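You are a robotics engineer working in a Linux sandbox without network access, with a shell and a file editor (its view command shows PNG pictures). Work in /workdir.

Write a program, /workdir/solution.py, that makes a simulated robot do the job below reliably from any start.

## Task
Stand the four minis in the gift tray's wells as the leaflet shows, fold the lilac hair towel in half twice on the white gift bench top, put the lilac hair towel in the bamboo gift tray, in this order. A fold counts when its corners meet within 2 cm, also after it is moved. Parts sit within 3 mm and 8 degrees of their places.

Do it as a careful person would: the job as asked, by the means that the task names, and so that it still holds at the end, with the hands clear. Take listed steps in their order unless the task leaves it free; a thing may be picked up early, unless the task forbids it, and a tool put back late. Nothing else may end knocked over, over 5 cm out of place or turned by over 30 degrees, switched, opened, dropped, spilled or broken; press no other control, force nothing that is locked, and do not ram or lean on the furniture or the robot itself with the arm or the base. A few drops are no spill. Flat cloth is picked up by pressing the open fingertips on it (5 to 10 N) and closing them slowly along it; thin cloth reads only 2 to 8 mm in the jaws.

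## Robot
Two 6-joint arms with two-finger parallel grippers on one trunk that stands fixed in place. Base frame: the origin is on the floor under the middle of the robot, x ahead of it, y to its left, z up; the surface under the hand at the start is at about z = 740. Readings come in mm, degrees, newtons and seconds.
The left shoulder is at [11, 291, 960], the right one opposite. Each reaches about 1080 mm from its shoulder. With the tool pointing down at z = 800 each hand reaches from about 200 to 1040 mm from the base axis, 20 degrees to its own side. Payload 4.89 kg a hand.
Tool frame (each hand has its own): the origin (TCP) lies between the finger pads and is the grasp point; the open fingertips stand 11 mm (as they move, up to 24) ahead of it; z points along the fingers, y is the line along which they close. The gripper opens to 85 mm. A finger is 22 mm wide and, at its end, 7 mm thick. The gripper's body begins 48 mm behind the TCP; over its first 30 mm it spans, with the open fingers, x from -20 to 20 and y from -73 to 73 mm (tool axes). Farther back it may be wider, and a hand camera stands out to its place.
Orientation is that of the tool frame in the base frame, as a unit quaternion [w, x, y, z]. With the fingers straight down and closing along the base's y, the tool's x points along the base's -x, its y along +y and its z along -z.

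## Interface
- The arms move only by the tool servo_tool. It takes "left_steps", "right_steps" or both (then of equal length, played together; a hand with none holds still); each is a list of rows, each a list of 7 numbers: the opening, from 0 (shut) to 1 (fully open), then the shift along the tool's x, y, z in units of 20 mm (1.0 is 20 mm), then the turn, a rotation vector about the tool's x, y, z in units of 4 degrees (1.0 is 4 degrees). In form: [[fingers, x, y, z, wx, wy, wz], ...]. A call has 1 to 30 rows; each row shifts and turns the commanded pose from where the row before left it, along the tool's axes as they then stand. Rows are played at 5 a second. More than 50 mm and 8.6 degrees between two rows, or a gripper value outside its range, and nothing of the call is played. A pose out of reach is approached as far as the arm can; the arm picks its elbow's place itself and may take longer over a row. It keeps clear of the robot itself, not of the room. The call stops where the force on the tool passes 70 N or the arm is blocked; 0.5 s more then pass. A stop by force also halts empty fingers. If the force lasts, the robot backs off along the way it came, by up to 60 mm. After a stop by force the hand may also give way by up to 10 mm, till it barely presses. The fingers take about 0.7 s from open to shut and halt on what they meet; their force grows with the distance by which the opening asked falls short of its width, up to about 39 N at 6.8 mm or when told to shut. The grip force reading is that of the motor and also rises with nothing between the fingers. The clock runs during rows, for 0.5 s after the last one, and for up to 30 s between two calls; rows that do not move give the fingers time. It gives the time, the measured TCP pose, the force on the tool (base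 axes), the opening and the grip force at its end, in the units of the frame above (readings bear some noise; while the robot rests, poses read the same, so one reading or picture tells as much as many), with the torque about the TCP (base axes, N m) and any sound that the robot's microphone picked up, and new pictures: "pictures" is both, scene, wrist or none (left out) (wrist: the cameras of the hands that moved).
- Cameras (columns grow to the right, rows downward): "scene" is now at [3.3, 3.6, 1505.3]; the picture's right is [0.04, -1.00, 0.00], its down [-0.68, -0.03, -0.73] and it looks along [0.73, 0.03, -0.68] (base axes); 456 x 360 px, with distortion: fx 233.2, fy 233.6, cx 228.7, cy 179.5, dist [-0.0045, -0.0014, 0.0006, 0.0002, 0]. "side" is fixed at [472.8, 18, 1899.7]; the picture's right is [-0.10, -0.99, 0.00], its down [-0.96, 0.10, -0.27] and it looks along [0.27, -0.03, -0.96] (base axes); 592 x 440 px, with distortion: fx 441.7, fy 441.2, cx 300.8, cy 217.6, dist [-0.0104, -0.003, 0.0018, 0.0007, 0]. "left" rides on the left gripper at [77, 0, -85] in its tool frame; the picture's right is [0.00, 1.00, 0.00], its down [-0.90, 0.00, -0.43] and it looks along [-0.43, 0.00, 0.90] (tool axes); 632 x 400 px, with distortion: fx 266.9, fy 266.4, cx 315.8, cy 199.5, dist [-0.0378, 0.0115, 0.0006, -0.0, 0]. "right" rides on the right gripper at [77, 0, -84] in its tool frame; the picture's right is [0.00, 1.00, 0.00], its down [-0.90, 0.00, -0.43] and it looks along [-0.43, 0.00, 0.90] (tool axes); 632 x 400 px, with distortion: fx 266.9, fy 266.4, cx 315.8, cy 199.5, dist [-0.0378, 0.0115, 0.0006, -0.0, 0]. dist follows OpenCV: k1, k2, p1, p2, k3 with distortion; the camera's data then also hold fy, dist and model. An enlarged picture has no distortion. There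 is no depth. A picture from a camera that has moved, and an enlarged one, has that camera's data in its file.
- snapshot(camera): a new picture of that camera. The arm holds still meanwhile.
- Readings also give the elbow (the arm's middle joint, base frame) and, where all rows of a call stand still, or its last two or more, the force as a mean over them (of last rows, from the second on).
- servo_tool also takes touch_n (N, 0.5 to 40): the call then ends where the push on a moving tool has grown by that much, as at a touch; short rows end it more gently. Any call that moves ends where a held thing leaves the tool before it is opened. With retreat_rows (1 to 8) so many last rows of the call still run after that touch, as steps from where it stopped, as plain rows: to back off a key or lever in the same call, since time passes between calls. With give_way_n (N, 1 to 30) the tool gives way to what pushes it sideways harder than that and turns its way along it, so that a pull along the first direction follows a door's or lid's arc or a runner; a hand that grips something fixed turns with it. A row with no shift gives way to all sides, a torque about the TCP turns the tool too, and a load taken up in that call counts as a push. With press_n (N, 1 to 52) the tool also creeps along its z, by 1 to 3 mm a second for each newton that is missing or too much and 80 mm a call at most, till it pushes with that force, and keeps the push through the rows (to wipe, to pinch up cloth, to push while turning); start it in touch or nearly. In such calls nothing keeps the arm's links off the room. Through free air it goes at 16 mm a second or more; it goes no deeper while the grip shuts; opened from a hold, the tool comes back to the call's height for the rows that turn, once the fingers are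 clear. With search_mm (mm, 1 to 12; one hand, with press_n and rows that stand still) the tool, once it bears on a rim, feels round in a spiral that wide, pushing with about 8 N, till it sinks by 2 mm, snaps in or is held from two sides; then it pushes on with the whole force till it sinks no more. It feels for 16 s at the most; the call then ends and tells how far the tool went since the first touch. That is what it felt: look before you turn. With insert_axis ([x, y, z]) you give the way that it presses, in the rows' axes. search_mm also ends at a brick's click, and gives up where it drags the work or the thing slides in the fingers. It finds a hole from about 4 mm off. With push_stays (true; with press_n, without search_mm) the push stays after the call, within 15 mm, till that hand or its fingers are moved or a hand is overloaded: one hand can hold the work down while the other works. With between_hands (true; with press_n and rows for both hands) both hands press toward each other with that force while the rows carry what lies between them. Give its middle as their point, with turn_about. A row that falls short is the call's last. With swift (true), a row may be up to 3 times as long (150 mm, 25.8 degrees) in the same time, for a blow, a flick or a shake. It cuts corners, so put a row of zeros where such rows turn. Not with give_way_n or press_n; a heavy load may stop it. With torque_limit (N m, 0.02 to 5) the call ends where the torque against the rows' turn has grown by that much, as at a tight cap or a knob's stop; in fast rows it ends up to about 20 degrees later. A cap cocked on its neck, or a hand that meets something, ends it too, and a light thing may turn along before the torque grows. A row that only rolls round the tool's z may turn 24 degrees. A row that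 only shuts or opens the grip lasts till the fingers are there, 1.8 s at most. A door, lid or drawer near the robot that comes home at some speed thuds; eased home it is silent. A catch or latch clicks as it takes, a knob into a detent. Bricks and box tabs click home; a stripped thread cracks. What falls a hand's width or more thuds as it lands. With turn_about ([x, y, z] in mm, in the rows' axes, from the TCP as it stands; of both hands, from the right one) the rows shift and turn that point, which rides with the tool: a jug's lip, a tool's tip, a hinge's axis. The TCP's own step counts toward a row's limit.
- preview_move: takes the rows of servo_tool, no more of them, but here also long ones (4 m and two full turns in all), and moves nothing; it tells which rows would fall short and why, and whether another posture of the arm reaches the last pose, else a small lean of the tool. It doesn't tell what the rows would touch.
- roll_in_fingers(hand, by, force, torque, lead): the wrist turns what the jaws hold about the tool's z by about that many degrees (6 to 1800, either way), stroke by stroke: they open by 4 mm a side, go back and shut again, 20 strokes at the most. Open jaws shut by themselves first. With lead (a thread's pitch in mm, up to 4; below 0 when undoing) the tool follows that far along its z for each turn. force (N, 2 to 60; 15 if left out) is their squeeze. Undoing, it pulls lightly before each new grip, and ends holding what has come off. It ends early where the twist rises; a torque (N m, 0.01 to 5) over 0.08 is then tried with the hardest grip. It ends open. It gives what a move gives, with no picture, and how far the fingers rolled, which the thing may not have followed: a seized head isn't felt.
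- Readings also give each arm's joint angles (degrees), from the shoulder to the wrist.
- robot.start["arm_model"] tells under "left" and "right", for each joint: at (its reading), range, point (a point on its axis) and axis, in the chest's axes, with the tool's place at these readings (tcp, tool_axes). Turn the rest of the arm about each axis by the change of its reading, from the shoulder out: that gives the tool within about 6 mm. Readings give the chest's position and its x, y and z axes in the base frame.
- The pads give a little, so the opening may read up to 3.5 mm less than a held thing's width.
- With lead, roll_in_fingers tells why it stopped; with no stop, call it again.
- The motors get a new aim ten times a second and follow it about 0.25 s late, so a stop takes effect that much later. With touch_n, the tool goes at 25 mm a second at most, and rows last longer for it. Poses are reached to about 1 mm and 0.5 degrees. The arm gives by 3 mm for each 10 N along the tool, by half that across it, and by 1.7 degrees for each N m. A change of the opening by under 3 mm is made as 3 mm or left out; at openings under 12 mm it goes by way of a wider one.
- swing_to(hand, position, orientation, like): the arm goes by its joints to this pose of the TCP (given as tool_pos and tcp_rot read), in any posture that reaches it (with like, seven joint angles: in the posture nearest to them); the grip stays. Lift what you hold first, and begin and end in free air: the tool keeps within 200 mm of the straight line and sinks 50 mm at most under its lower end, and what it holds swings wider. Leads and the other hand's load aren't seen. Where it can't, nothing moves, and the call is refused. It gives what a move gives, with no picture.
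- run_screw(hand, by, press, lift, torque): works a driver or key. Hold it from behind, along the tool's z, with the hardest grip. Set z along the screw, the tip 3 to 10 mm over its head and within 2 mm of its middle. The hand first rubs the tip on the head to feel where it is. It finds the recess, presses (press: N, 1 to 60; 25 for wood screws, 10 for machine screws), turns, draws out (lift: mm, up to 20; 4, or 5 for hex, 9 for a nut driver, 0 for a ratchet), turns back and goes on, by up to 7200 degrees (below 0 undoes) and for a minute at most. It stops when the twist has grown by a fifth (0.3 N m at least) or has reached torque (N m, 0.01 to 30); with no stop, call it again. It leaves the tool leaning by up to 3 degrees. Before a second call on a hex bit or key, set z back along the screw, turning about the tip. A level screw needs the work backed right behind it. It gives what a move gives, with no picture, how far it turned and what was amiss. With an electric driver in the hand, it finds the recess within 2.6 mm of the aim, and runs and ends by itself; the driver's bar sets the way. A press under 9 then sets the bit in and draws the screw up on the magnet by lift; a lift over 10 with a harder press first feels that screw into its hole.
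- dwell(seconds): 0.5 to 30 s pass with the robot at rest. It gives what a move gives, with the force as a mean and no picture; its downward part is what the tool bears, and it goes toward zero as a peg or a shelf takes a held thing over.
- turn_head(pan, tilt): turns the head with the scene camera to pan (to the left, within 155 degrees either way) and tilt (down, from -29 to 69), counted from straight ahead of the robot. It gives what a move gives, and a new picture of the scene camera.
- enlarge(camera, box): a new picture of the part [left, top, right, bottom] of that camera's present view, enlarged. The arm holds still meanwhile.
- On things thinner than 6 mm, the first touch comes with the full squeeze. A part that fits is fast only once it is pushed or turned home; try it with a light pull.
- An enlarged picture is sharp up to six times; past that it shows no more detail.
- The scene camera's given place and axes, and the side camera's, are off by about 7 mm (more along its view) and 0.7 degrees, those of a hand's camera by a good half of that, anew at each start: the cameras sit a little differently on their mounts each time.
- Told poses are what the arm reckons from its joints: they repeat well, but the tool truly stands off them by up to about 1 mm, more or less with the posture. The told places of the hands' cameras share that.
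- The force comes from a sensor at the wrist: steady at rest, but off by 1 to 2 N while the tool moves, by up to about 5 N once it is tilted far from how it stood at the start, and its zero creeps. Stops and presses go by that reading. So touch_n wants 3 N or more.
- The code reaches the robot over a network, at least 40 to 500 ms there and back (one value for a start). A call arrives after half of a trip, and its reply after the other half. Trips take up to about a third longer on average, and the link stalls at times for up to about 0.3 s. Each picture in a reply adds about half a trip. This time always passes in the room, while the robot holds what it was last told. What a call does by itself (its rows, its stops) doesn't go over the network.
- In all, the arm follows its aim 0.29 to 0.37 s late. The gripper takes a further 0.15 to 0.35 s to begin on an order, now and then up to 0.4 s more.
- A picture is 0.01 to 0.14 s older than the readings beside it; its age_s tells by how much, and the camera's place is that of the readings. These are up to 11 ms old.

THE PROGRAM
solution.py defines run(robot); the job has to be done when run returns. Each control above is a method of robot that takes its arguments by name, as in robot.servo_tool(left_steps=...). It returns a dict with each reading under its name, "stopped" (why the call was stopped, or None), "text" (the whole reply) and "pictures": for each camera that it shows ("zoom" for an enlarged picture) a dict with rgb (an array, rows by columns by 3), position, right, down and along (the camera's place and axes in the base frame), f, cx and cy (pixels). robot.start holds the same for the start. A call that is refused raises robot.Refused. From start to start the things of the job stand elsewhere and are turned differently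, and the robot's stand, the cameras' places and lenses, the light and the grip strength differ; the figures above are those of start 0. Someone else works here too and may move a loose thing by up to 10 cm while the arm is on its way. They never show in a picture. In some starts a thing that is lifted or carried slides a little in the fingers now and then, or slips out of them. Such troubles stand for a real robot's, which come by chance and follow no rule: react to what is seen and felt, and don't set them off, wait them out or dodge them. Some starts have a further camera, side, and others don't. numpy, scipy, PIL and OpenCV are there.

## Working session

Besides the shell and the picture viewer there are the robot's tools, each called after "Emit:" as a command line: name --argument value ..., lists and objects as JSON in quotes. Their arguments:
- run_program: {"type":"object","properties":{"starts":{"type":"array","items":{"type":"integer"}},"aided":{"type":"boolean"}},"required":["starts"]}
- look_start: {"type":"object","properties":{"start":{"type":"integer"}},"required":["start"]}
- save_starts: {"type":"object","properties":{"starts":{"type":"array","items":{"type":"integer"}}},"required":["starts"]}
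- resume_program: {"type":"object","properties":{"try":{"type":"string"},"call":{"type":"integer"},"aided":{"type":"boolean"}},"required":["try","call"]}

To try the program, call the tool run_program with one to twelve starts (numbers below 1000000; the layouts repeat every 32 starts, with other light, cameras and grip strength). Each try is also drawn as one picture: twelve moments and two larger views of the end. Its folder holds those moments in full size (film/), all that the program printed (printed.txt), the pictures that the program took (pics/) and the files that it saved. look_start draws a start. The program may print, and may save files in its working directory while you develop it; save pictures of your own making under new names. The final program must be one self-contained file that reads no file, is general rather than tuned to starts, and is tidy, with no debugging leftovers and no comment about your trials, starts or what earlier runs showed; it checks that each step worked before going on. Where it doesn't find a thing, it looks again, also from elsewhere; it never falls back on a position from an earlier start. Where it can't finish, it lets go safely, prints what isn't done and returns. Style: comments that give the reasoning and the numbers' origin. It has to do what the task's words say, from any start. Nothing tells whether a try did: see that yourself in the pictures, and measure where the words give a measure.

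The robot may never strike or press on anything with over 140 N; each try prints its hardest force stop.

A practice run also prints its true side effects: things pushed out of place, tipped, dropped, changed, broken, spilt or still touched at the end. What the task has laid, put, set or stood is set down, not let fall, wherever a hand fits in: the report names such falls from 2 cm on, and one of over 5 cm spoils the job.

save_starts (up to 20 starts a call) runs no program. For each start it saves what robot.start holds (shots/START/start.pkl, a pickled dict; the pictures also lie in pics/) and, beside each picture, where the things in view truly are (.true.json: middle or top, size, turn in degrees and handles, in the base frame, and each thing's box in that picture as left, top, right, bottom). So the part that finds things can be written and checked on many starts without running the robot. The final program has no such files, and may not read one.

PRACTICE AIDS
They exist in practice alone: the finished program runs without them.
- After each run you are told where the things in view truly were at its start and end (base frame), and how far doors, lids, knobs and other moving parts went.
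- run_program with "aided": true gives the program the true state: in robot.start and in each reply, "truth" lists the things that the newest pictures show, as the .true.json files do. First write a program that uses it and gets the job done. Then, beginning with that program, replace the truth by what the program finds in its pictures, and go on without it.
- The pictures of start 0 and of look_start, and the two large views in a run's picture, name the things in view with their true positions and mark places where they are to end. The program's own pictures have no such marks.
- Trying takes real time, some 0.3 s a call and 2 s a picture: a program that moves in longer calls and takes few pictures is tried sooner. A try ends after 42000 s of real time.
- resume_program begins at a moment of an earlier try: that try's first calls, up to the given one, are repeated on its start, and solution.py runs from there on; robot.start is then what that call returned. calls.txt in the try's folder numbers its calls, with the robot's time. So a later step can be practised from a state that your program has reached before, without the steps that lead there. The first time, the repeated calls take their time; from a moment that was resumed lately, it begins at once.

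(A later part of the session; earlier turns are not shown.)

```bash
cd /workdir && ls -la . src dev scratch tools && wc -l src/* dev/*
```

```text
.:
total 48
drwxr-xr-x 10 agent agent 4096 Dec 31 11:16 .
drwxr-xr-x 22 root  root  4096 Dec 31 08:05 ..
drwxr-xr-x  2 agent agent 4096 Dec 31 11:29 dev
drwxr-xr-x  2 agent agent 4096 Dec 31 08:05 pics
drwxr-xr-x 62 agent agent 4096 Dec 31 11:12 runs
drwxr-xr-x  2 agent agent 4096 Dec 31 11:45 scratch
drwxr-xr-x 22 agent agent 4096 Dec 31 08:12 shots
-rw-r--r--  1 agent agent 7171 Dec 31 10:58 solution.py
drwxr-xr-x  2 agent agent 4096 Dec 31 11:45 src
drwxr-xr-x  3 agent agent 4096 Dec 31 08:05 start0
drwxr-xr-x  2 agent agent 4096 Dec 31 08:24 tools

dev:
total 76
drwxr-xr-x  2 agent agent 4096 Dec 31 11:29 .
drwxr-xr-x 10 agent agent 4096 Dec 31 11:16 ..
-rw-r--r--  1 agent agent 5955 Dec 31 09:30 base.py
-rw-r--r--  1 agent agent 1216 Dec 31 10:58 c1.py
-rw-r--r--  1 agent agent  949 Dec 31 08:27 e1.py
-rw-r--r--  1 agent agent 2229 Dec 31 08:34 e2.py
-rw-r--r--  1 agent agent 3651 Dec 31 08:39 e3.py
-rw-r--r--  1 agent agent 4579 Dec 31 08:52 e4.py
-rw-r--r--  1 agent agent 1006 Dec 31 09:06 e5.py
-rw-r--r--  1 agent agent 5536 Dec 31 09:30 e6.py
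-rw-r--r--  1 agent agent 5921 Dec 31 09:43 e7.py
-rw-r--r--  1 agent agent 6778 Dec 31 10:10 e8.py
-rw-r--r--  1 agent agent 4421 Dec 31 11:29 vis0.py

scratch:
total 2856
drwxr-xr-x  2 agent agent    4096 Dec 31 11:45 .
drwxr-xr-x 10 agent agent    4096 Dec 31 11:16 ..
-rw-r--r--  1 agent agent    2789 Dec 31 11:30 cal.pkl
-rw-r--r--  1 agent agent  480496 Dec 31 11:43 cols.pkl
-rw-r--r--  1 agent agent     794 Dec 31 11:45 common.py
-rw-r--r--  1 agent agent  274045 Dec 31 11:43 m.png
-rw-r--r--  1 agent agent 2131235 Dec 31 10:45 m2.png
-rw-r--r--  1 agent agent     541 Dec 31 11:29 t1.py
-rw-r--r--  1 agent agent    4392 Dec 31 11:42 t2.py
-rw-r--r--  1 agent agent    1430 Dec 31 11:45 t3.py

src:
total 60
drwxr-xr-x  2 agent agent 4096 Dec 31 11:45 .
drwxr-xr-x 10 agent agent 4096 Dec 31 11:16 ..
-rw-r--r--  1 agent agent 1643 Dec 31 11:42 a_geometry.py
-rw-r--r--  1 agent agent 8599 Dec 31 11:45 b_arms.py
-rw-r--r--  1 agent agent 9187 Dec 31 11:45 c_camera.py
-rw-r--r--  1 agent agent 8380 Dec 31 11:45 d_tray.py
-rw-r--r--  1 agent agent 8569 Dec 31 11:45 e_minis_seen.py

tools:
total 12
drwxr-xr-x  2 agent agent 4096 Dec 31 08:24 .
drwxr-xr-x 10 agent agent 4096 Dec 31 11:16 ..
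-rw-r--r--  1 agent agent  838 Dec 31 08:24 montage.py
   63 src/a_geometry.py
  186 src/b_arms.py
  190 src/c_camera.py
  177 src/d_tray.py
  163 src/e_minis_seen.py
  102 dev/base.py
   21 dev/c1.py
   17 dev/e1.py
   36 dev/e2.py
   58 dev/e3.py
   73 dev/e4.py
   17 dev/e5.py
   86 dev/e6.py
  104 dev/e7.py
  115 dev/e8.py
   68 dev/vis0.py
 1476 total
```

```bash
cd /workdir && cat src/a_geometry.py src/b_arms.py
```

```text
"""Packs the gift set: four minis into the tray's wells, then the towel, folded twice, into the tray.

Lengths are millimetres and angles degrees, in the base frame unless a comment says otherwise.
"""
from collections import namedtuple

import cv2
import numpy as np
from scipy.spatial.transform import Rotation

# ---------------------------------------------------------------------------------------------
# Geometry
# ---------------------------------------------------------------------------------------------

X, Y, UP = np.eye(3)
LEVEL = X + Y                      # multiplying by it drops the height
BENCH_Z = 740.0                    # the work surface, from the robot's description


class Trouble(Exception):
    """A step did not turn out as planned; the text says what was seen or felt."""


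def unit(v):
    return v / np.maximum(np.linalg.norm(v, axis=-1, keepdims=True), 1e-9)


def heading(v):
    return np.degrees(np.arctan2(v[1], v[0]))


def wrap(angle, period=360.0):
    return (angle + period / 2) % period - period / 2


def cos(angle):
    return np.cos(np.radians(angle))


def sin(angle):
    return np.sin(np.radians(angle))


def toward(angle):
    """Level unit vector(s) with that heading."""
    return np.stack([cos(angle), sin(angle), 0.0 * np.asarray(angle)], axis=-1)


def rotation(vector):
    return Rotation.from_rotvec(np.radians(vector)).as_matrix()


def spin(angle):
    return rotation(UP * angle)


def at_height(point, z):
    return np.array([point[0], point[1], z], float)


def apart(a, b):
    """Level distance between two points."""
    return float(np.hypot(a[0] - b[0], a[1] - b[1]))


# ---------------------------------------------------------------------------------------------
# Arms
# ---------------------------------------------------------------------------------------------

HANDS = ("left", "right")
SIDE = {"left": 1, "right": -1}
OPEN = 85.0
FINGERS_DOWN = np.diag([-1.0, 1.0, -1.0])

# From the robot's arm model: where each arm turns, its sideways and wrist offsets, and the tool's length.
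SHOULDER = {hand: np.array([60.0, 420.0 * SIDE[hand], 960.0]) for hand in HANDS}
ARM_OFFSET, WRIST_OFFSET, TOOL_LENGTH = 134.0, 100.0, 242.0
STRETCH_LIMIT = 800.0              # the two long links make 817; this leaves the elbow a little bent
ROLL_LIMIT = 165.0                 # the last joint ends at 175

# Rest places that leave the head camera a free view of the bench.
REST = {"left": np.array([480.0, 560.0, 980.0]), "right": np.array([440.0, -620.0, 1000.0])}

# A tool pose with the opening to ask for; None keeps what is there.
Aim = namedtuple("Aim", "point axes opening", defaults=(None, None))


def pointing(yaw, lean=0.0, lean_heading=0.0):
    """Tool axes: fingers down, turned by `yaw`, then swung by `lean` to point toward `lean_heading`."""
    return rotation(toward(lean_heading - 90) * lean) @ spin(yaw) @ FINGERS_DOWN


def tip_ahead(opening):
    """How far the fingertips stand ahead of the TCP: 24 shut, 22 half open, 11 open."""
    return 24 - 13 * (opening / OPEN) ** 2.5


def tips_at(point, axes, opening=None):
    """The aim that brings the tips of the shut fingers to the point."""
    return Aim(point - tip_ahead(0) * axes[:, 2], axes, opening)


def arm_heading(hand, point, axes):
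    wrist = point - TOOL_LENGTH * axes[:, 2] - SHOULDER[hand]
    return heading(wrist) + SIDE[hand] * np.degrees(np.arcsin(min(1, ARM_OFFSET / np.hypot(*wrist[:2]))))


def lean_and_yaw(hand, point, axes):
    """The tool's lean (a level rotation vector) and its yaw, counted within the wrist's own range.

    Moves interpolate these three numbers, so they never turn through the wrist's end stop.
    """
    hinge = np.cross(-UP, axes[:, 2])
    lean = unit(hinge) * np.degrees(np.arctan2(np.linalg.norm(hinge), -axes[2, 2]))
    yaw = heading((rotation(-lean) @ axes @ FINGERS_DOWN)[:, 0])
    ahead = arm_heading(hand, point, axes)
    return at_height(lean, ahead + wrap(yaw - ahead))


def stretch(hand, point, axes):
    """The distance that the arm's two long links have to span for this tool pose."""
    ahead = toward(arm_heading(hand, point, axes))
    link = unit(np.cross(axes[:, 2], np.cross(UP, ahead)))
    end = point - TOOL_LENGTH * axes[:, 2] - WRIST_OFFSET * link - SHOULDER[hand]
    return np.hypot(end @ ahead, end[2])


def reachable(hand, point, axes):
    roll = lean_and_yaw(hand, point, axes)[2] - arm_heading(hand, point, axes)
    return stretch(hand, point, axes) < STRETCH_LIMIT and abs(roll) < ROLL_LIMIT


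def within_reach(hand, point, axes):
    """These tool axes, leaned away from the shoulder as far as it takes to reach the point."""
    hinge = toward(heading(point - SHOULDER[hand]) - 90)
    for lean in range(60):
        leaned = rotation(hinge * lean) @ axes
        if stretch(hand, point, leaned) < STRETCH_LIMIT - 10:
            break
    return leaned


def finger_sections(opening):
    """A finger from its tip back, as (z, half width in x, inner y, outer y) in tool axes.

    The ends are from the robot's description, the steps between from the hand camera's picture.
    """
    tip, gap = tip_ahead(opening), opening / 2
    return np.array([[tip, 11, gap, gap + 8], [tip - 12, 12, gap, gap + 15], [tip - 38, 13, gap, gap + 19],
                     [tip - 50, 20, gap, gap + 34], [-48, 20, gap, 52 + gap / 2], [-78, 20, 0, 73]])


class Arms:
    """Moves the hands along straight lines between aims and keeps the newest readings."""

    def __init__(self, robot):
        self.robot = robot
        self.readings = dict(robot.start)
        self.opening = {hand: min(OPEN, self.width(hand)) for hand in HANDS}

    def call(self, control, **arguments):
        try:
            reply = getattr(self.robot, control)(**arguments)
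        except self.robot.Refused as refusal:
            raise Trouble(f"{control} was refused: {refusal}") from refusal
        self.readings.update(reply)
        return reply

    def point(self, hand):
        return np.array(self.readings[hand + "_tool_pos"], float)

    def axes(self, hand):
        return Rotation.from_quat(np.roll(self.readings[hand + "_tcp_rot"], -1)).as_matrix()

    def width(self, hand):
        return self.readings[hand + "_width"]

    def move(self, ways, step=45.0, turn=8.0, **options):
        """Takes each hand through its list of aims, all in step, by `step` and `turn` a row at most.

        Returns whether a touch (`touch_n`) ended the move; any other stop raises Trouble.
        """
        paths = {hand: [Aim(self.point(hand), self.axes(hand), self.opening[hand])] for hand in ways}
        for aims in zip(*ways.values()):
            legs = {}
            for hand, aim in zip(ways, aims):
                last = paths[hand][-1]
                axes = last.axes if aim.axes is None else aim.axes
                begin = np.r_[last.point, lean_and_yaw(hand, last.point, last.axes)]
                change = np.r_[aim.point, lean_and_yaw(hand, aim.point, axes)] - begin
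                legs[hand] = begin, change, last.opening if aim.opening is None else aim.opening
            count = 1 + int(max(max(np.linalg.norm(change[:3]) / step, np.linalg.norm(change[3:]) / turn)
                                for _, change, _ in legs.values()))
            for hand, (begin, change, opening) in legs.items():
                for pose in begin + change * np.linspace(0, 1, count + 1)[1:, None]:
                    axes = rotation(pose[3:] * LEVEL) @ pointing(pose[5])
                    paths[hand].append(Aim(pose[:3], axes, opening))
        for first in range(1, len(next(iter(paths.values()))), 30):     # a call takes 30 rows
            if self.play({hand: path[first:first + 30] for hand, path in paths.items()}, options):
                return True
        return False

    def play(self, paths, options):
        steps = {}
        for hand, path in paths.items():
            point, axes = self.point(hand), self.axes(hand)
            rows = steps[hand + "_steps"] = []
            for aim in path:
                turned = np.degrees(Rotation.from_matrix(axes.T @ aim.axes).as_rotvec())
                rows.append(np.r_[aim.opening / OPEN, (aim.point - point) @ axes / 20, turned / 4].tolist())
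                point, axes = aim.point, aim.axes
            self.opening[hand] = path[-1].opening
        stopped = self.call("servo_tool", **steps, **options)["stopped"]
        if stopped and "touch_n" in options and "left the tool" not in stopped:
            debug("touch:", stopped)
            return True
        if stopped:
            raise Trouble(stopped)
        for hand, path in paths.items():
            # A row out of reach ends the call without a stop, so the pose itself is checked.
            if np.linalg.norm(self.point(hand) - path[-1].point) > (20 if "press_n" in options else 8):
                debug(self.readings["text"])
                raise Trouble(f"the {hand} hand fell short of {np.round(path[-1].point)}")
        return False

    def grip(self, hands, openings, **options):
        """Plays these openings, one a row, with the hands standing still."""
        rows = [[opening / OPEN, 0, 0, 0, 0, 0, 0] for opening in openings]
        self.opening.update({hand: openings[-1] for hand in hands})
        self.call("servo_tool", **{hand + "_steps": rows for hand in hands}, **options)

    def settle(self, hand, point, axes):
        """One move lands within about a millimetre; repeating it takes out most of the rest."""
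        for _ in range(4):
            self.move({hand: [Aim(point, axes)]}, step=15)
            debug("settle", np.round(self.point(hand) - point, 2))
            if apart(self.point(hand), point) < 0.2:
                break

    def rise(self, hand, z):
        """Straight up to that height, leaning where the arm's reach calls for it."""
        if self.point(hand)[2] < z - 2:
            points = np.linspace(self.point(hand), at_height(self.point(hand), z), 4)[1:]
            self.move({hand: [Aim(p, within_reach(hand, p, self.axes(hand))) for p in points]})

    def rest(self, *hands):
        for hand in hands:
            self.rise(hand, BENCH_Z + 150)
        self.move({hand: [Aim(REST[hand], pointing(0))] for hand in hands})
```

```bash
cd /workdir && cat src/c_camera.py src/d_tray.py
```

```text
# ---------------------------------------------------------------------------------------------
# Pictures
# ---------------------------------------------------------------------------------------------

class View:
    """A picture and the geometry of its camera.

    `mount` corrects the told camera pose: a shift and a rotation vector in the camera's axes.
    `tone` is the picture divided by the bench's colour, which takes out light and colour cast.
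    `hidden` marks what the camera's own gripper covers.
    """

    def __init__(self, picture, mount, white=None):
        rgb = picture["rgb"].astype(np.float32)
        self.white = self.find_white(rgb) if white is None else white
        self.tone = rgb / self.white
        self.size = np.array(rgb.shape[1::-1])
        self.hidden = np.zeros(rgb.shape[:2], np.float32)
        self.mount = mount
        self.told_eye = np.array(picture["position"], float)
        self.told_axes = Rotation.from_matrix(
            np.column_stack([picture[axis] for axis in ("right", "down", "along")])).as_matrix()
        self.focal = np.array([picture["f"], picture.get("fy", picture["f"])])
        self.centre = np.array([picture["cx"], picture["cy"]])
        self.distortion = np.array(picture.get("dist", np.zeros(5)), float)

    @staticmethod
    def find_white(rgb):
        """The bench is the brightest large, nearly colourless thing in sight."""
        pixels = rgb[::3, ::3].reshape(-1, 3) + 1
        pixels = pixels[(np.abs(np.log(pixels[:, ::2] / pixels[:, 1:2])) < 0.25).all(axis=1)]
        return np.median(pixels[pixels[:, 1] >= np.percentile(pixels[:, 1], 70)], axis=0)

    @property
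    def eye(self):
        return self.told_eye + self.told_axes @ self.mount[:3]

    def project(self, points, mount=None):
        mount = self.mount if mount is None else mount
        local = ((points - self.told_eye) @ self.told_axes - mount[:3]) @ rotation(mount[3:])
        depth = np.maximum(local[..., 2], 1.0)
        x, y = local[..., 0] / depth, local[..., 1] / depth
        r2 = np.minimum(x * x + y * y, 3.0)     # the lens polynomial holds only inside the picture
        k1, k2, p1, p2, k3 = self.distortion
        gain = 1 + r2 * (k1 + r2 * (k2 + r2 * k3))
        return self.centre + self.focal * np.stack(
            [x * gain + 2 * p1 * x * y + p2 * (r2 + 2 * x * x),
             y * gain + 2 * p2 * x * y + p1 * (r2 + 2 * y * y)], axis=-1)

    def on_plane(self, pixels, z):
        """Where the rays through these pixels meet the level plane at height z."""
        ideal = cv2.undistortPoints(((pixels - self.centre) / self.focal).reshape(-1, 1, 2),
                                    np.eye(3), self.distortion).reshape(-1, 2)
        rays = np.c_[ideal, np.ones(len(ideal))] @ (self.told_axes @ rotation(self.mount[3:])).T
        return self.eye + rays * ((z - self.eye[2]) / np.minimum(rays[:, 2:], -1e-6))

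    def scale(self, point):
        """Pixels to the millimetre at that point."""
        return self.focal[0] / max((point - self.eye) @ self.told_axes[:, 2], 1.0)

    def shows(self, pixels):
        inside = ((pixels > 1) & (pixels < self.size - 2)).all(axis=-1)
        return inside & (sample(self.hidden, pixels) == 0)

    def hide(self, points):
        """Marks the convex body with these corners as standing in the way."""
        corners = np.clip(self.project(points), -2e4, 2e4).astype(np.int32)
        cv2.fillConvexPoly(self.hidden, cv2.convexHull(corners), 1.0)


def sample(image, pixels):
    """The image at fractional pixels (any shape ending in 2); zero outside of it."""
    flat = pixels.reshape(-1, 2).astype(np.float32)
    count = len(flat)
    grid = np.vstack([flat, np.zeros((512 - count % 512, 2), np.float32)]).reshape(-1, 512, 2)
    values = cv2.remap(image, grid, None, cv2.INTER_LINEAR)     # OpenCV wants a map with short sides
    return values.reshape(-1, *image.shape[2:])[:count].reshape(pixels.shape[:-1] + image.shape[2:])


def ramp(value, zero, one):
    return np.clip((value - zero) / (one - zero), 0, 1)


def tints(tone):
    """Brightness, and the logarithms of red and of blue over green, which shade barely changes."""
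    logs = np.log(tone + 0.05)
    return tone.max(axis=-1), logs[..., 0] - logs[..., 1], logs[..., 2] - logs[..., 1]


def is_wood(tone):
    _, red, blue = tints(tone)
    return ramp(red - blue, 0.2, 0.55) * ramp(blue, -0.05, -0.25)


# A model's outline in one view: `pixels(x)` gives its points for the parameters x, `normals` point
# outward, and `inside` tells the inner side by its colour (None: any step in colour will do).
Outline = namedtuple("Outline", "view pixels normals inside")


def find_edges(outline, pixels, reach):
    """The strongest step along each normal within `reach` pixels, and whether it can be used."""
    offsets = np.arange(-reach - 1.5, reach + 1.6, 0.5)
    lines = pixels[:, None] + outline.normals[:, None] * offsets[:, None]
    tones = sample(outline.view.tone, lines)
    if outline.inside is None:
        steps = np.linalg.norm(tones[:, :-4] - tones[:, 4:], axis=2) / 0.05
    else:
        share = outline.inside(tones)
        steps = (share[:, :-4] - share[:, 4:]) / 0.3
    peak = np.argmax(steps, axis=1)
    inner = np.clip(peak, 1, steps.shape[1] - 2)
    before, top, after = (steps[np.arange(len(peak)), inner + i] for i in (-1, 0, 1))
    shift = offsets[inner + 2] + 0.25 * (before - after) / np.minimum(before - 2 * top + after, -1e-6)
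    visible = outline.view.shows(lines).all(axis=1)
    found = visible & (peak == inner) & (top > 1)
    return pixels + outline.normals * np.where(found, shift, 0)[:, None], found, visible


def fit(outlines, start, spread, reaches):
    """Moves a model's parameters until its outlines lie on edges in the pictures.

    `outlines(x, reach)` lists them, `spread` is how far each parameter may be expected from
    `start`, and `reaches` are the shrinking search ranges in pixels. Returns the parameters and
    the share of the visible outline that ends within a pixel of an edge.
    """
    start, stiffness = np.array(start, float), np.array(spread, float) ** -2
    x = start.copy()
    for reach in reaches:
        matches = [(o, *find_edges(o, o.pixels(x), reach)) for o in outlines(x, reach)]

        def misses(params):
            return np.concatenate([((o.pixels(params) - edges) * o.normals).sum(axis=1)[found]
                                   for o, edges, found, _ in matches])

        miss = misses(x)
        slopes = np.stack([(misses(x + 1e-3 * e) - miss) / 1e-3 for e in np.eye(len(x))], axis=1)
        for scale in np.geomspace(reach, max(reach / 8, 0.3), 6):
            weights = 1 / (1 + (miss / scale) ** 2)     # Cauchy weights let stray edges go
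            x = x - np.linalg.solve(slopes.T @ (slopes * weights[:, None]) + np.diag(stiffness),
                                    slopes.T @ (weights * miss) + stiffness * (x - start))
            miss = misses(x)
    visible = sum(int(match[3].sum()) for match in matches)
    return x, float((np.abs(miss) < 1).sum()) / max(visible, 20)


class Eyes:
    """Takes pictures with the head camera ("scene") and the hand cameras."""

    def __init__(self, arms):
        self.arms = arms
        self.mounts = {camera: np.zeros(6) for camera in ("scene", *HANDS)}
        self.newest = {}

    def view(self, camera, picture):
        white = self.newest[camera].white if camera in self.newest else None
        view = View(picture, self.mounts[camera], white)
        if camera in HANDS:
            point, axes = self.arms.point(camera), self.arms.axes(camera)
            sections = finger_sections(self.arms.width(camera)) + [2, 2, -2, 2]     # a margin all round
            for side in (-1, 1):
                for pair in zip(sections, sections[1:]):
                    corners = [(x, side * y, z) for z, half, *ys in pair for x in (-half, half) for y in ys]
                    view.hide(point + np.array(corners) @ axes.T)
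        return view

    def look(self, camera):
        picture = self.arms.call("snapshot", camera=camera)["pictures"][camera]
        self.newest[camera] = self.view(camera, picture)
        return self.newest[camera]

    def close_up(self, camera, points):
        """A new, enlarged picture that holds these points; the camera stands as at its last look."""
        whole = self.newest[camera]
        pixels = whole.project(points)
        low, high = pixels.min(axis=0), pixels.max(axis=0)
        half = whole.size * np.clip(((high - low) / whole.size).max(), 1 / 6, 1) / 2    # sharp up to six times
        middle = np.clip((low + high) / 2, half, whole.size - half)
        box = [int(round(edge)) for edge in (*(middle - half), *(middle + half))]
        return self.view(camera, self.arms.call("enlarge", camera=camera, box=box)["pictures"]["zoom"])


def box_around(centre, half):
    return centre + np.array([(x, y, z) for x in (-1, 1) for y in (-1, 1) for z in (-1, 1)]) * half


def level_grid(xs, ys, z):
    """Points at height z, with x along the first index and y along the second."""
    return np.stack(np.meshgrid(xs, ys, [z], indexing="ij"), axis=-1)[:, :, 0].astype(float)


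# ---------------------------------------------------------------------------------------------
# Finding the tray and the bench's edge
# ---------------------------------------------------------------------------------------------

class Tray:
    """The tray's pose. In its own axes the row of wells runs along y on the +x side.

    The sizes are measured in hand camera pictures; heights count from the bench.
    """

    HALF, INNER, RIM, FLOOR, BLOCK = 135.0, 129.3, 32.0, 6.0, 24.0
    WELL_X = 98.2
    WELLS = ((93.2, 17.7), (32.1, 17.7), (-26.0, 13.7), (-88.1, 24.7))      # y and radius
    BAY_X, BAY_HALF = -31.5, (96.5, 128.0)                                  # the towel's compartment

    def __init__(self, x, y, yaw):
        self.pose = np.array([x, y, yaw])
        self.centre, self.yaw, self.axes = np.array([x, y, BENCH_Z]), yaw, spin(yaw)

    def world(self, points):
        return np.asarray(points) @ self.axes.T + self.centre

    def local(self, points):
        return (points - self.centre) @ self.axes

    def well(self, index):
        """The middle of that well's floor."""
        return self.world([self.WELL_X, self.WELLS[index][0], self.FLOOR])

    def corners(self, margin=0.0):
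        return self.world(box_around(UP * self.RIM / 2, [self.HALF + margin, self.HALF + margin, self.RIM / 2]))

    def edges(self, eye, silhouette):
        """Points and directions, in tray axes, of the silhouette or of all clear edges seen from the eye."""
        eye = self.local(eye)
        points, directions = [], []
        along = np.linspace(-0.93, 0.93, 32)[:, None]
        for side in (0, 90, 180, 270):
            out, ahead = toward(side), toward(side + 90)
            if silhouette:
                lines = [(self.HALF, 0 if eye @ out > self.HALF else self.RIM)]
            else:
                # A wall's other edge counts only where the wall is seen wide enough to tell the two apart.
                lines = [(self.HALF, self.RIM)]
                if eye @ out > self.HALF + 0.2 * eye[2]:
                    lines.append((self.HALF, 0))
                if eye @ out < self.INNER - 0.2 * eye[2]:
                    lines.append((self.INNER, self.RIM))
            for half, height in lines:
                points.append(half * (out + along * ahead) + UP * height)
                directions.append(np.tile(ahead, (len(along), 1)))
        if not silhouette:
            angles = np.arange(0, 360, 9.0)
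            for y, radius in self.WELLS:
                points.append(toward(angles) * radius + [self.WELL_X, y, self.BLOCK])
                directions.append(toward(angles + 90))
        return np.vstack(points), np.vstack(directions)


class Bench:
    """The bench's near edge, as a frame: x counts inward from the edge and y runs along it."""

    def __init__(self, x, yaw):
        self.origin, self.yaw, self.axes = X * x, yaw, spin(yaw)

    def world(self, points):
        return np.asarray(points) @ self.axes.T + self.origin

    def local(self, points):
        return (points - self.origin) @ self.axes


def outward(view, points, directions):
    """Picture normals of a curve that runs anticlockwise as seen from above."""
    along = view.project(points + directions) - view.project(points - directions)
    return unit(along[:, ::-1] * [-1, 1])


def tray_outline(view, x, reach, mount_of=lambda x: None):
    """The tray's outline for the pose x[:3]. Wide searches use the silhouette, which has no look-alikes."""
    tray, wide = Tray(*x[:3]), reach > 3
    points, directions = tray.edges(view.eye, wide)
    return Outline(view, lambda p: view.project(Tray(*p[:3]).world(points), mount_of(p)),
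                   outward(view, tray.world(points), directions @ tray.axes.T), is_wood if wide else None)


def fit_tray(view, tray, reaches):
    pose, support = fit(lambda x, reach: [tray_outline(view, x, reach)], tray.pose, [20, 20, 10], reaches)
    return Tray(*pose), support


def spot_tray(view):
    """The wooden square of the tray's size with the least wood around it; its yaw is known only modulo 90."""
    cell, middle = 4.0, np.array([850.0, -100.0, BENCH_Z + Tray.RIM / 2])
    steps = np.arange(-720, 720, cell)
    side = int(2 * Tray.HALF / cell) | 1
    best, found = 0.25 * side ** 2, None
    for yaw in range(0, 90, 3):
        points = level_grid(steps, steps, 0) @ spin(yaw).T + middle
        pixels = view.project(points)
        wood = (2 * is_wood(sample(view.tone, pixels)) - 1) * view.shows(pixels)
        inside, wider = (cv2.boxFilter(wood, -1, (n, n), normalize=False) for n in (side, side + 10))
        score = 2 * inside - wider
        if score.max() > best:
            best, found = score.max(), Tray(*points.reshape(-1, 3)[score.argmax(), :2], yaw)
    return found


def find_tray(view):
    """The tray in a sharp picture, with the side that its wells are on; None if it is not seen."""
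    rough = spot_tray(view)
    if rough is None:
        return None
    square, _ = fit_tray(view, rough, (16, 6))
    scores = {}
    for quarter in (0, 90, 180, 270):
        # Wells are darker than the wood between them.
        tray = Tray(*square.pose[:2], wrap(square.yaw + quarter))
        ring = toward(np.arange(0, 360, 15.0))
        rims = [view.project(tray.world([ring * (radius + offset) + [Tray.WELL_X, y, Tray.BLOCK]
                                         for y, radius in Tray.WELLS])) for offset in (-4, 5)]
        inner, outer = (sample(view.tone, rim)[..., 0] + 0.05 for rim in rims)
        scores[tray] = (np.log(outer / inner) * view.shows(rims[0]) * view.shows(rims[1])).sum()
    debug("well side", np.round(list(scores.values()), 1))
    return max(scores, key=scores.get)


def spot_bench(view, tray):
    """The bench's near edge in a view from above it: the first long straight step on this side of the tray."""
    depths, cell = np.arange(350.0, tray.centre[0] - 100, 2.0), 2.0
    widths = view.eye[1] + np.arange(-300, 300, 6.0)
    yaws = np.arange(-10, 10.1, 0.5)
    strength = []
    for yaw in yaws:
        points = level_grid(depths, widths, BENCH_Z)
        points[..., 0] -= np.tan(np.radians(yaw)) * (points[..., 1] - view.eye[1])
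        pixels = view.project(points)
        light, red, blue = tints(sample(view.tone, pixels))
        plain = view.shows(pixels) & (np.hypot(red, blue) < 0.2)
        drop = np.clip(np.log((light[2:] + 0.05) / (light[:-2] + 0.05)), -0.15, 0.15) * plain[2:] * plain[:-2]
        strength.append(drop.sum(axis=1) / 0.15)
    strength = np.array(strength)
    profile = strength.max(axis=0)
    if profile.max() < 15:      # 15 samples make 9 cm of clear edge
        return None
    last = np.flatnonzero(profile > max(15, 0.5 * profile.max()))[-1]
    index = max(last - 10, 0) + profile[max(last - 10, 0):last + 1].argmax()
    yaw = yaws[strength[:, index].argmax()]
    return Bench(depths[index] + cell + np.tan(np.radians(yaw)) * view.eye[1], yaw)


def calibrate(hand_views, head_views, tray, bench):
    """Fits the tray, the bench's edge and the mounts of both cameras to all the views at once.

    Views with the wrist at different turns separate the hand camera's place from the tray's.
    The head camera then has to agree with them. The mounts are corrected in place.
    """
    cameras = [(view, slice(5, 11)) for view in hand_views] + [(view, slice(11, 17)) for view in head_views]
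    line = level_grid([0], np.arange(-500, 560, 8.0), BENCH_Z)[0]

    def outlines(x, reach):
        for view, part in cameras:
            yield tray_outline(view, x, reach, lambda p, part=part: p[part])
            # From in front, the lower edge of the top looks much like the upper one.
            if reach <= 6 or view.eye[0] > x[3]:
                yield Outline(view, lambda p, v=view, part=part: v.project(Bench(*p[3:5]).world(line), p[part]),
                              outward(view, bench.world(line), -Y), None)

    # The mounts' spreads are the errors that the robot's description gives.
    spread = [30, 30, 10] + [20, 2] + [3, 3, 4, 0.3, 0.3, 0.3] + [5, 5, 9, 0.5, 0.5, 0.5]
    start = np.r_[tray.pose, bench.origin[0], bench.yaw, np.zeros(12)]
    x, support = fit(outlines, start, spread, (30, 14, 6, 3, 2))
    hand_views[0].mount[:], head_views[0].mount[:] = x[5:11], x[11:17]
    debug("calibrated", np.round(x, 2), support)
    return Tray(*x[:3]), Bench(*x[3:5])
```

```bash
cd /workdir && cat src/e_minis_seen.py; cat scratch/common.py scratch/t3.py
```

```text
# ---------------------------------------------------------------------------------------------
# Finding the minis
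# ---------------------------------------------------------------------------------------------

# The colour limits lie midway between the measured tints of neighbouring materials. Bamboo keeps
# near red = 0.06 - 0.45 blue in light and shade; the orange and brown plastics are redder than that.

def is_green(tone):
    _, red, blue = tints(tone)
    return ramp(red, -0.04, -0.10) * ramp(blue, -0.03, -0.10)


def is_orange(tone):
    light, red, blue = tints(tone)
    return ramp(red + 0.45 * blue, 0.08, 0.13) * ramp(blue, -0.18, -0.27) * ramp(light, 0.45, 0.58)


def is_brown(tone):
    light, red, blue = tints(tone)
    return ramp(red + 0.45 * blue, 0.07, 0.12) * ramp(blue, 0.03, -0.04) * ramp(light, 0.64, 0.52)


def is_pink(tone):
    _, red, blue = tints(tone)
    return ramp(red, 0.12, 0.20) * ramp(blue, -0.07, -0.01) * ramp(blue, 0.22, 0.16)


# Sizes are measured in hand camera pictures, as heights above the foot: where the straight body
# ends, where the cap begins and where the label lies. `hold` is the TCP's height in the grip: the
# pads lie on the straight body while the fingertips stay above the tray's rim.
Mini = namedtuple("Mini", "name well colour cap_colour radius cap_radius shoulder neck height label hold")

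# The leaflet's steps 2 to 5, in order. It shows every label facing the jar's end of the row.
MINIS = (Mini("green shampoo", 0, is_green, is_brown, 17.0, 12.5, 69, 75, 89, (33, 59), 62),
         Mini("orange conditioner", 1, is_orange, is_brown, 17.0, 12.5, 69, 75, 89, (33, 59), 62),
         Mini("brown hair oil", 2, is_brown, is_brown, 13.0, 9.7, 50, 55, 69, (24, 43), 52),
         Mini("pink hair mask", 3, is_pink, is_pink, 23.9, 23.7, 30, 31, 46, (14, 24), 51))
LABEL_YAW = -90.0                  # in the tray's axes
BEVEL = 1.4                        # of the foot and of the cap's top

Stance = namedtuple("Stance", "foot axis")


def middle_of(mini, stance):
    return stance.foot + stance.axis * mini.height / 2


def is_upright(stance):
    return stance.axis[2] > cos(20)


def girth(axis, angles):
    """Unit vectors around an axis."""
    first = unit(np.cross(Y, axis) if abs(axis[1]) < 0.7 else np.cross(axis, UP))
    return toward(angles) @ np.array([first, np.cross(axis, first), axis])


def solids(mini, stance):
    """Points on the body and on the cap; each of the two is convex."""
    body = ((mini.radius - BEVEL, 0), (mini.radius, BEVEL), (mini.radius, mini.shoulder), (mini.cap_radius, mini.neck))
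    cap = ((mini.cap_radius, mini.neck), (mini.cap_radius, mini.height - BEVEL), (mini.cap_radius - BEVEL, mini.height))
    around = girth(stance.axis, np.arange(0, 360, 5.0))
    return [np.vstack([stance.foot + around * r + stance.axis * z for r, z in rings]) for rings in (body, cap)]


def silhouette(view, points):
    """Points two pixels apart on the outline of a convex solid, with their outward picture normals."""
    pixels = view.project(points).astype(np.float32)
    hull = cv2.convexHull(pixels, returnPoints=False)[:, 0]
    hull = np.r_[hull, hull[0]]
    sides = np.diff(pixels[hull], axis=0)
    lengths = np.r_[0, np.cumsum(np.linalg.norm(sides, axis=1))]
    count = int(np.clip(lengths[-1] / 2, 8, 300))
    places = np.interp(np.linspace(0, lengths[-1], count, endpoint=False), lengths, np.arange(len(hull)))
    index, part = places.astype(int), places[:, None] % 1
    return points[hull[index]] * (1 - part) + points[hull[index + 1]] * part, unit(sides[index, ::-1] * [1, -1])


def fit_mini(views, mini, stance, spread, reaches, axes=np.eye(3)):
    """Refines a stance on the mini's outline. `spread` allows shifts along and turns about `axes`."""
    middle = middle_of(mini, stance)

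    def moved(points, x):
        return (points - middle) @ rotation(axes @ x[3:]).T + middle + axes @ x[:3]

    def outlines(x, reach):
        turn = rotation(axes @ x[3:])
        for view in views:
            body, cap = (silhouette(view, moved(solid, x)) for solid in solids(mini, stance))
            # Whichever of the two is nearer to the camera covers part of the other's outline.
            cap_in_front = (view.eye - stance.foot) @ stance.axis > mini.neck
            front = view.project((cap if cap_in_front else body)[0]).astype(np.float32)
            for (points, normals), colour, behind in ((body, mini.colour, cap_in_front),
                                                      (cap, mini.cap_colour, not cap_in_front)):
                free = np.array([not behind or cv2.pointPolygonTest(front, tuple(pixel), True) < -2
                                 for pixel in view.project(points)])
                own = (points[free] - moved(middle, x)) @ turn + middle
                yield Outline(view, lambda p, v=view, own=own: v.project(moved(own, p)), normals[free],
                              colour if reach > 3 else None)

    x, support = fit(outlines, np.zeros(6), spread, reaches)
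    return Stance(moved(stance.foot, x), rotation(axes @ x[3:]) @ stance.axis), support


def colour_match(view, mini, feet, axis):
    """For each foot, how well the colours fit a mini there: 1 if its whole visible skin matches, -1 if none."""
    around = girth(axis, np.arange(0, 360, 20.0))
    rings = [(mini.radius, z, around, False) for z in np.arange(4, mini.shoulder + 1, 6.5)]
    rings += [(mini.cap_radius, z, around, True) for z in np.arange(mini.neck + 3, mini.height, 6.5)]
    rings += [(r, mini.height, around * 0 + axis, True) for r in np.arange(mini.cap_radius - 2.5, 0, -6.5)]
    body, cap = (np.float32(2 * colour(view.tone) - 1) for colour in (mini.colour, mini.cap_colour))
    total, weight = np.zeros(len(feet)), np.zeros(len(feet))
    for radius, z, normals, on_cap in rings:
        points = feet[:, None] + around * radius + axis * z
        area = np.maximum((unit(view.eye - points) * normals).sum(axis=2), 0) * radius
        pixels = view.project(points)
        match = sample(cap if on_cap else body, pixels) * view.shows(pixels)
        if mini.label[0] - 3 < z < mini.label[1] + 3:       # the label may cover this band
            match, area = np.maximum(match, 0), area / 3
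        total += (match * area).sum(axis=1)
        weight += area.sum(axis=1)
    return total / weight


def spot_mini(view, mini, middles, axes):
    """The best matching stance among these middles and axes, and its match."""
    near = max(3, int(view.scale(middles.mean(axis=0)) * mini.radius)) | 1
    coloured = cv2.dilate(cv2.blur(np.float32(mini.colour(view.tone)), (3, 3)), np.ones((2 * near + 1,) * 2))
    middles = middles[sample(coloured, view.project(middles)) > 0.7]
    best, found = -1.0, None
    for axis in axes if len(middles) else ():
        feet = middles - axis * mini.height / 2
        match = colour_match(view, mini, feet, axis)
        if match.max() > best:
            best, found = match.max(), Stance(feet[match.argmax()], axis)
    return found, best


def label_votes(view, mini, stance):
    """For each degree round an upright mini, the evidence for label (+) or bare body (-) there."""
    around = toward(np.arange(360.0))
    heights = np.linspace(*mini.label, 14)[:, None, None]
    points = stance.foot + around * mini.radius + stance.axis * heights
    pixels = view.project(points)
    light, red, blue = tints(sample(view.tone, pixels))
    # The label's cream is near (0.04, -0.07); the nearest body tint, the green, is 0.2 away.
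    cream = ramp(np.hypot(red - 0.04, blue + 0.07), 0.14, 0.07) * ramp(light, 0.25, 0.35)
    bare = np.maximum(mini.colour(sample(view.tone, pixels)), ramp(red, 0.15, 0.22) * (mini.colour is not is_green))
    # Weigh by the pixels that each patch covers, and leave out the limbs, where the bench blurs in.
    facing = around @ unit((view.eye - stance.foot) * LEVEL)
    area = np.maximum((unit(view.eye - points) * around).sum(axis=2) - 0.12, 0) * ramp(facing, 0.3, 0.5)
    return ((cream - bare) * area * view.shows(pixels)).mean(axis=0) * view.scale(stance.foot) ** 2


def label_heading(votes):
    """The way that the label faces, and by how much that may be off. A label covers half the girth."""
    half = np.sign(np.round(cos(np.arange(360.0)), 6))
    scores = np.array([votes @ np.roll(half, angle) for angle in range(360)])
    best = int(scores.argmax())
    close = wrap(np.flatnonzero(scores >= scores[best] - 2 * np.abs(votes).max()) - best)
    return wrap(best + (close.max() + close.min()) / 2), (close.max() - close.min()) / 2
import glob,pickle,time,json
debug=lambda *a:None
for f in sorted(glob.glob('/workdir/src/[a-y]_*.py')): exec(compile(open(f).read(),f,'exec'))
np.set_printoptions(precision=2,suppress=True,linewidth=220)
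A={f.split('start')[1].split('/')[0]:pickle.load(open(f,'rb')) for f in sorted(glob.glob('/workdir/runs/014_*/data.pkl'))}
class FakeArms:
    def set(s,pose,w=85.): s.p=pose; s.w=w
    def point(s,h): return s.p[0]
    def axes(s,h): return s.p[1]
    def width(s,h): return s.w
def views(D):
    fa=FakeArms(); e=Eyes(fa); out=[]
    for i,(tag,p,pr,pl) in enumerate(D):
        cam='scene' if i<4 else 'right'; fa.set(pr); v=e.view(cam,p); out.append(v)
        if i in (0,): e.newest[cam]=v
    return out
def bgr(v): return np.clip(v.tone*210,0,255).astype(np.uint8)[...,::-1].copy()
exec(open('/workdir/scratch/common.py').read())
for s,(D,T) in A.items():
    t0=time.time(); V=views(D); tr=T['bamboo gift tray']; x0=np.array([*tr['centre'][:2],tr['yaw']]); E=T['white gift bench top_top']['top'][0]-310
    debug=lambda *a:print('   ',*a)
    r=spot_tray(V[0]); t=find_tray(V[5]); b=[spot_bench(v,t) for v in V[4:7]]
    print(s,'rough',r.pose-x0,'wrist',t.pose-x0,'bench',[bb and (round(bb.origin[0]-E),bb.yaw) for bb in b])
    t,b=calibrate(V[4:7],V[2:4],t,Bench(E+4,0.5))
    print('  cal',t.pose-x0,'E',round(b.origin[0]-E,1),round(b.yaw,2),'time',round(time.time()-t0,1)); t0=time.time()
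    debug=lambda *a:None
    for k,m in enumerate(MINIS):
        tt=[t for n,t in T.items() if n.startswith(m.name.split()[0])][0]; c=np.array([*tt['centre'][:2],740]); vw=V[[d[0] for d in D].index(m.name.split()[0])]
        g=level_grid(np.arange(E,E+500,4.),np.arange(-800,100,4.),740+m.height/2).reshape(-1,3)
        s1,q1=spot_mini(V[2],m,g,[UP]); s1b,u1=fit_mini([V[2]],m,s1,[9,9,.3,.01,.01,.01],(4,2))
        s2,q2=spot_mini(vw,m,g,[UP]); s2b,u2=fit_mini([vw],m,s2,[9,9,.3,.01,.01,.01],(6,3,2))
        l=[label_heading(vo) for vo in (label_votes(V[2],m,s1b),label_votes(vw,m,s2b))]
        print('   ',m.name[:5],(s1b.foot-c)[:2],round(q1,2),round(u1,2),'|',(s2b.foot-c)[:2],round(q2,2),round(u2,2),'label',[(float(wrap(a-tt['yaw']+90)),float(d)) for a,d in l])
    print('  time',round(time.time()-t0,1))
```

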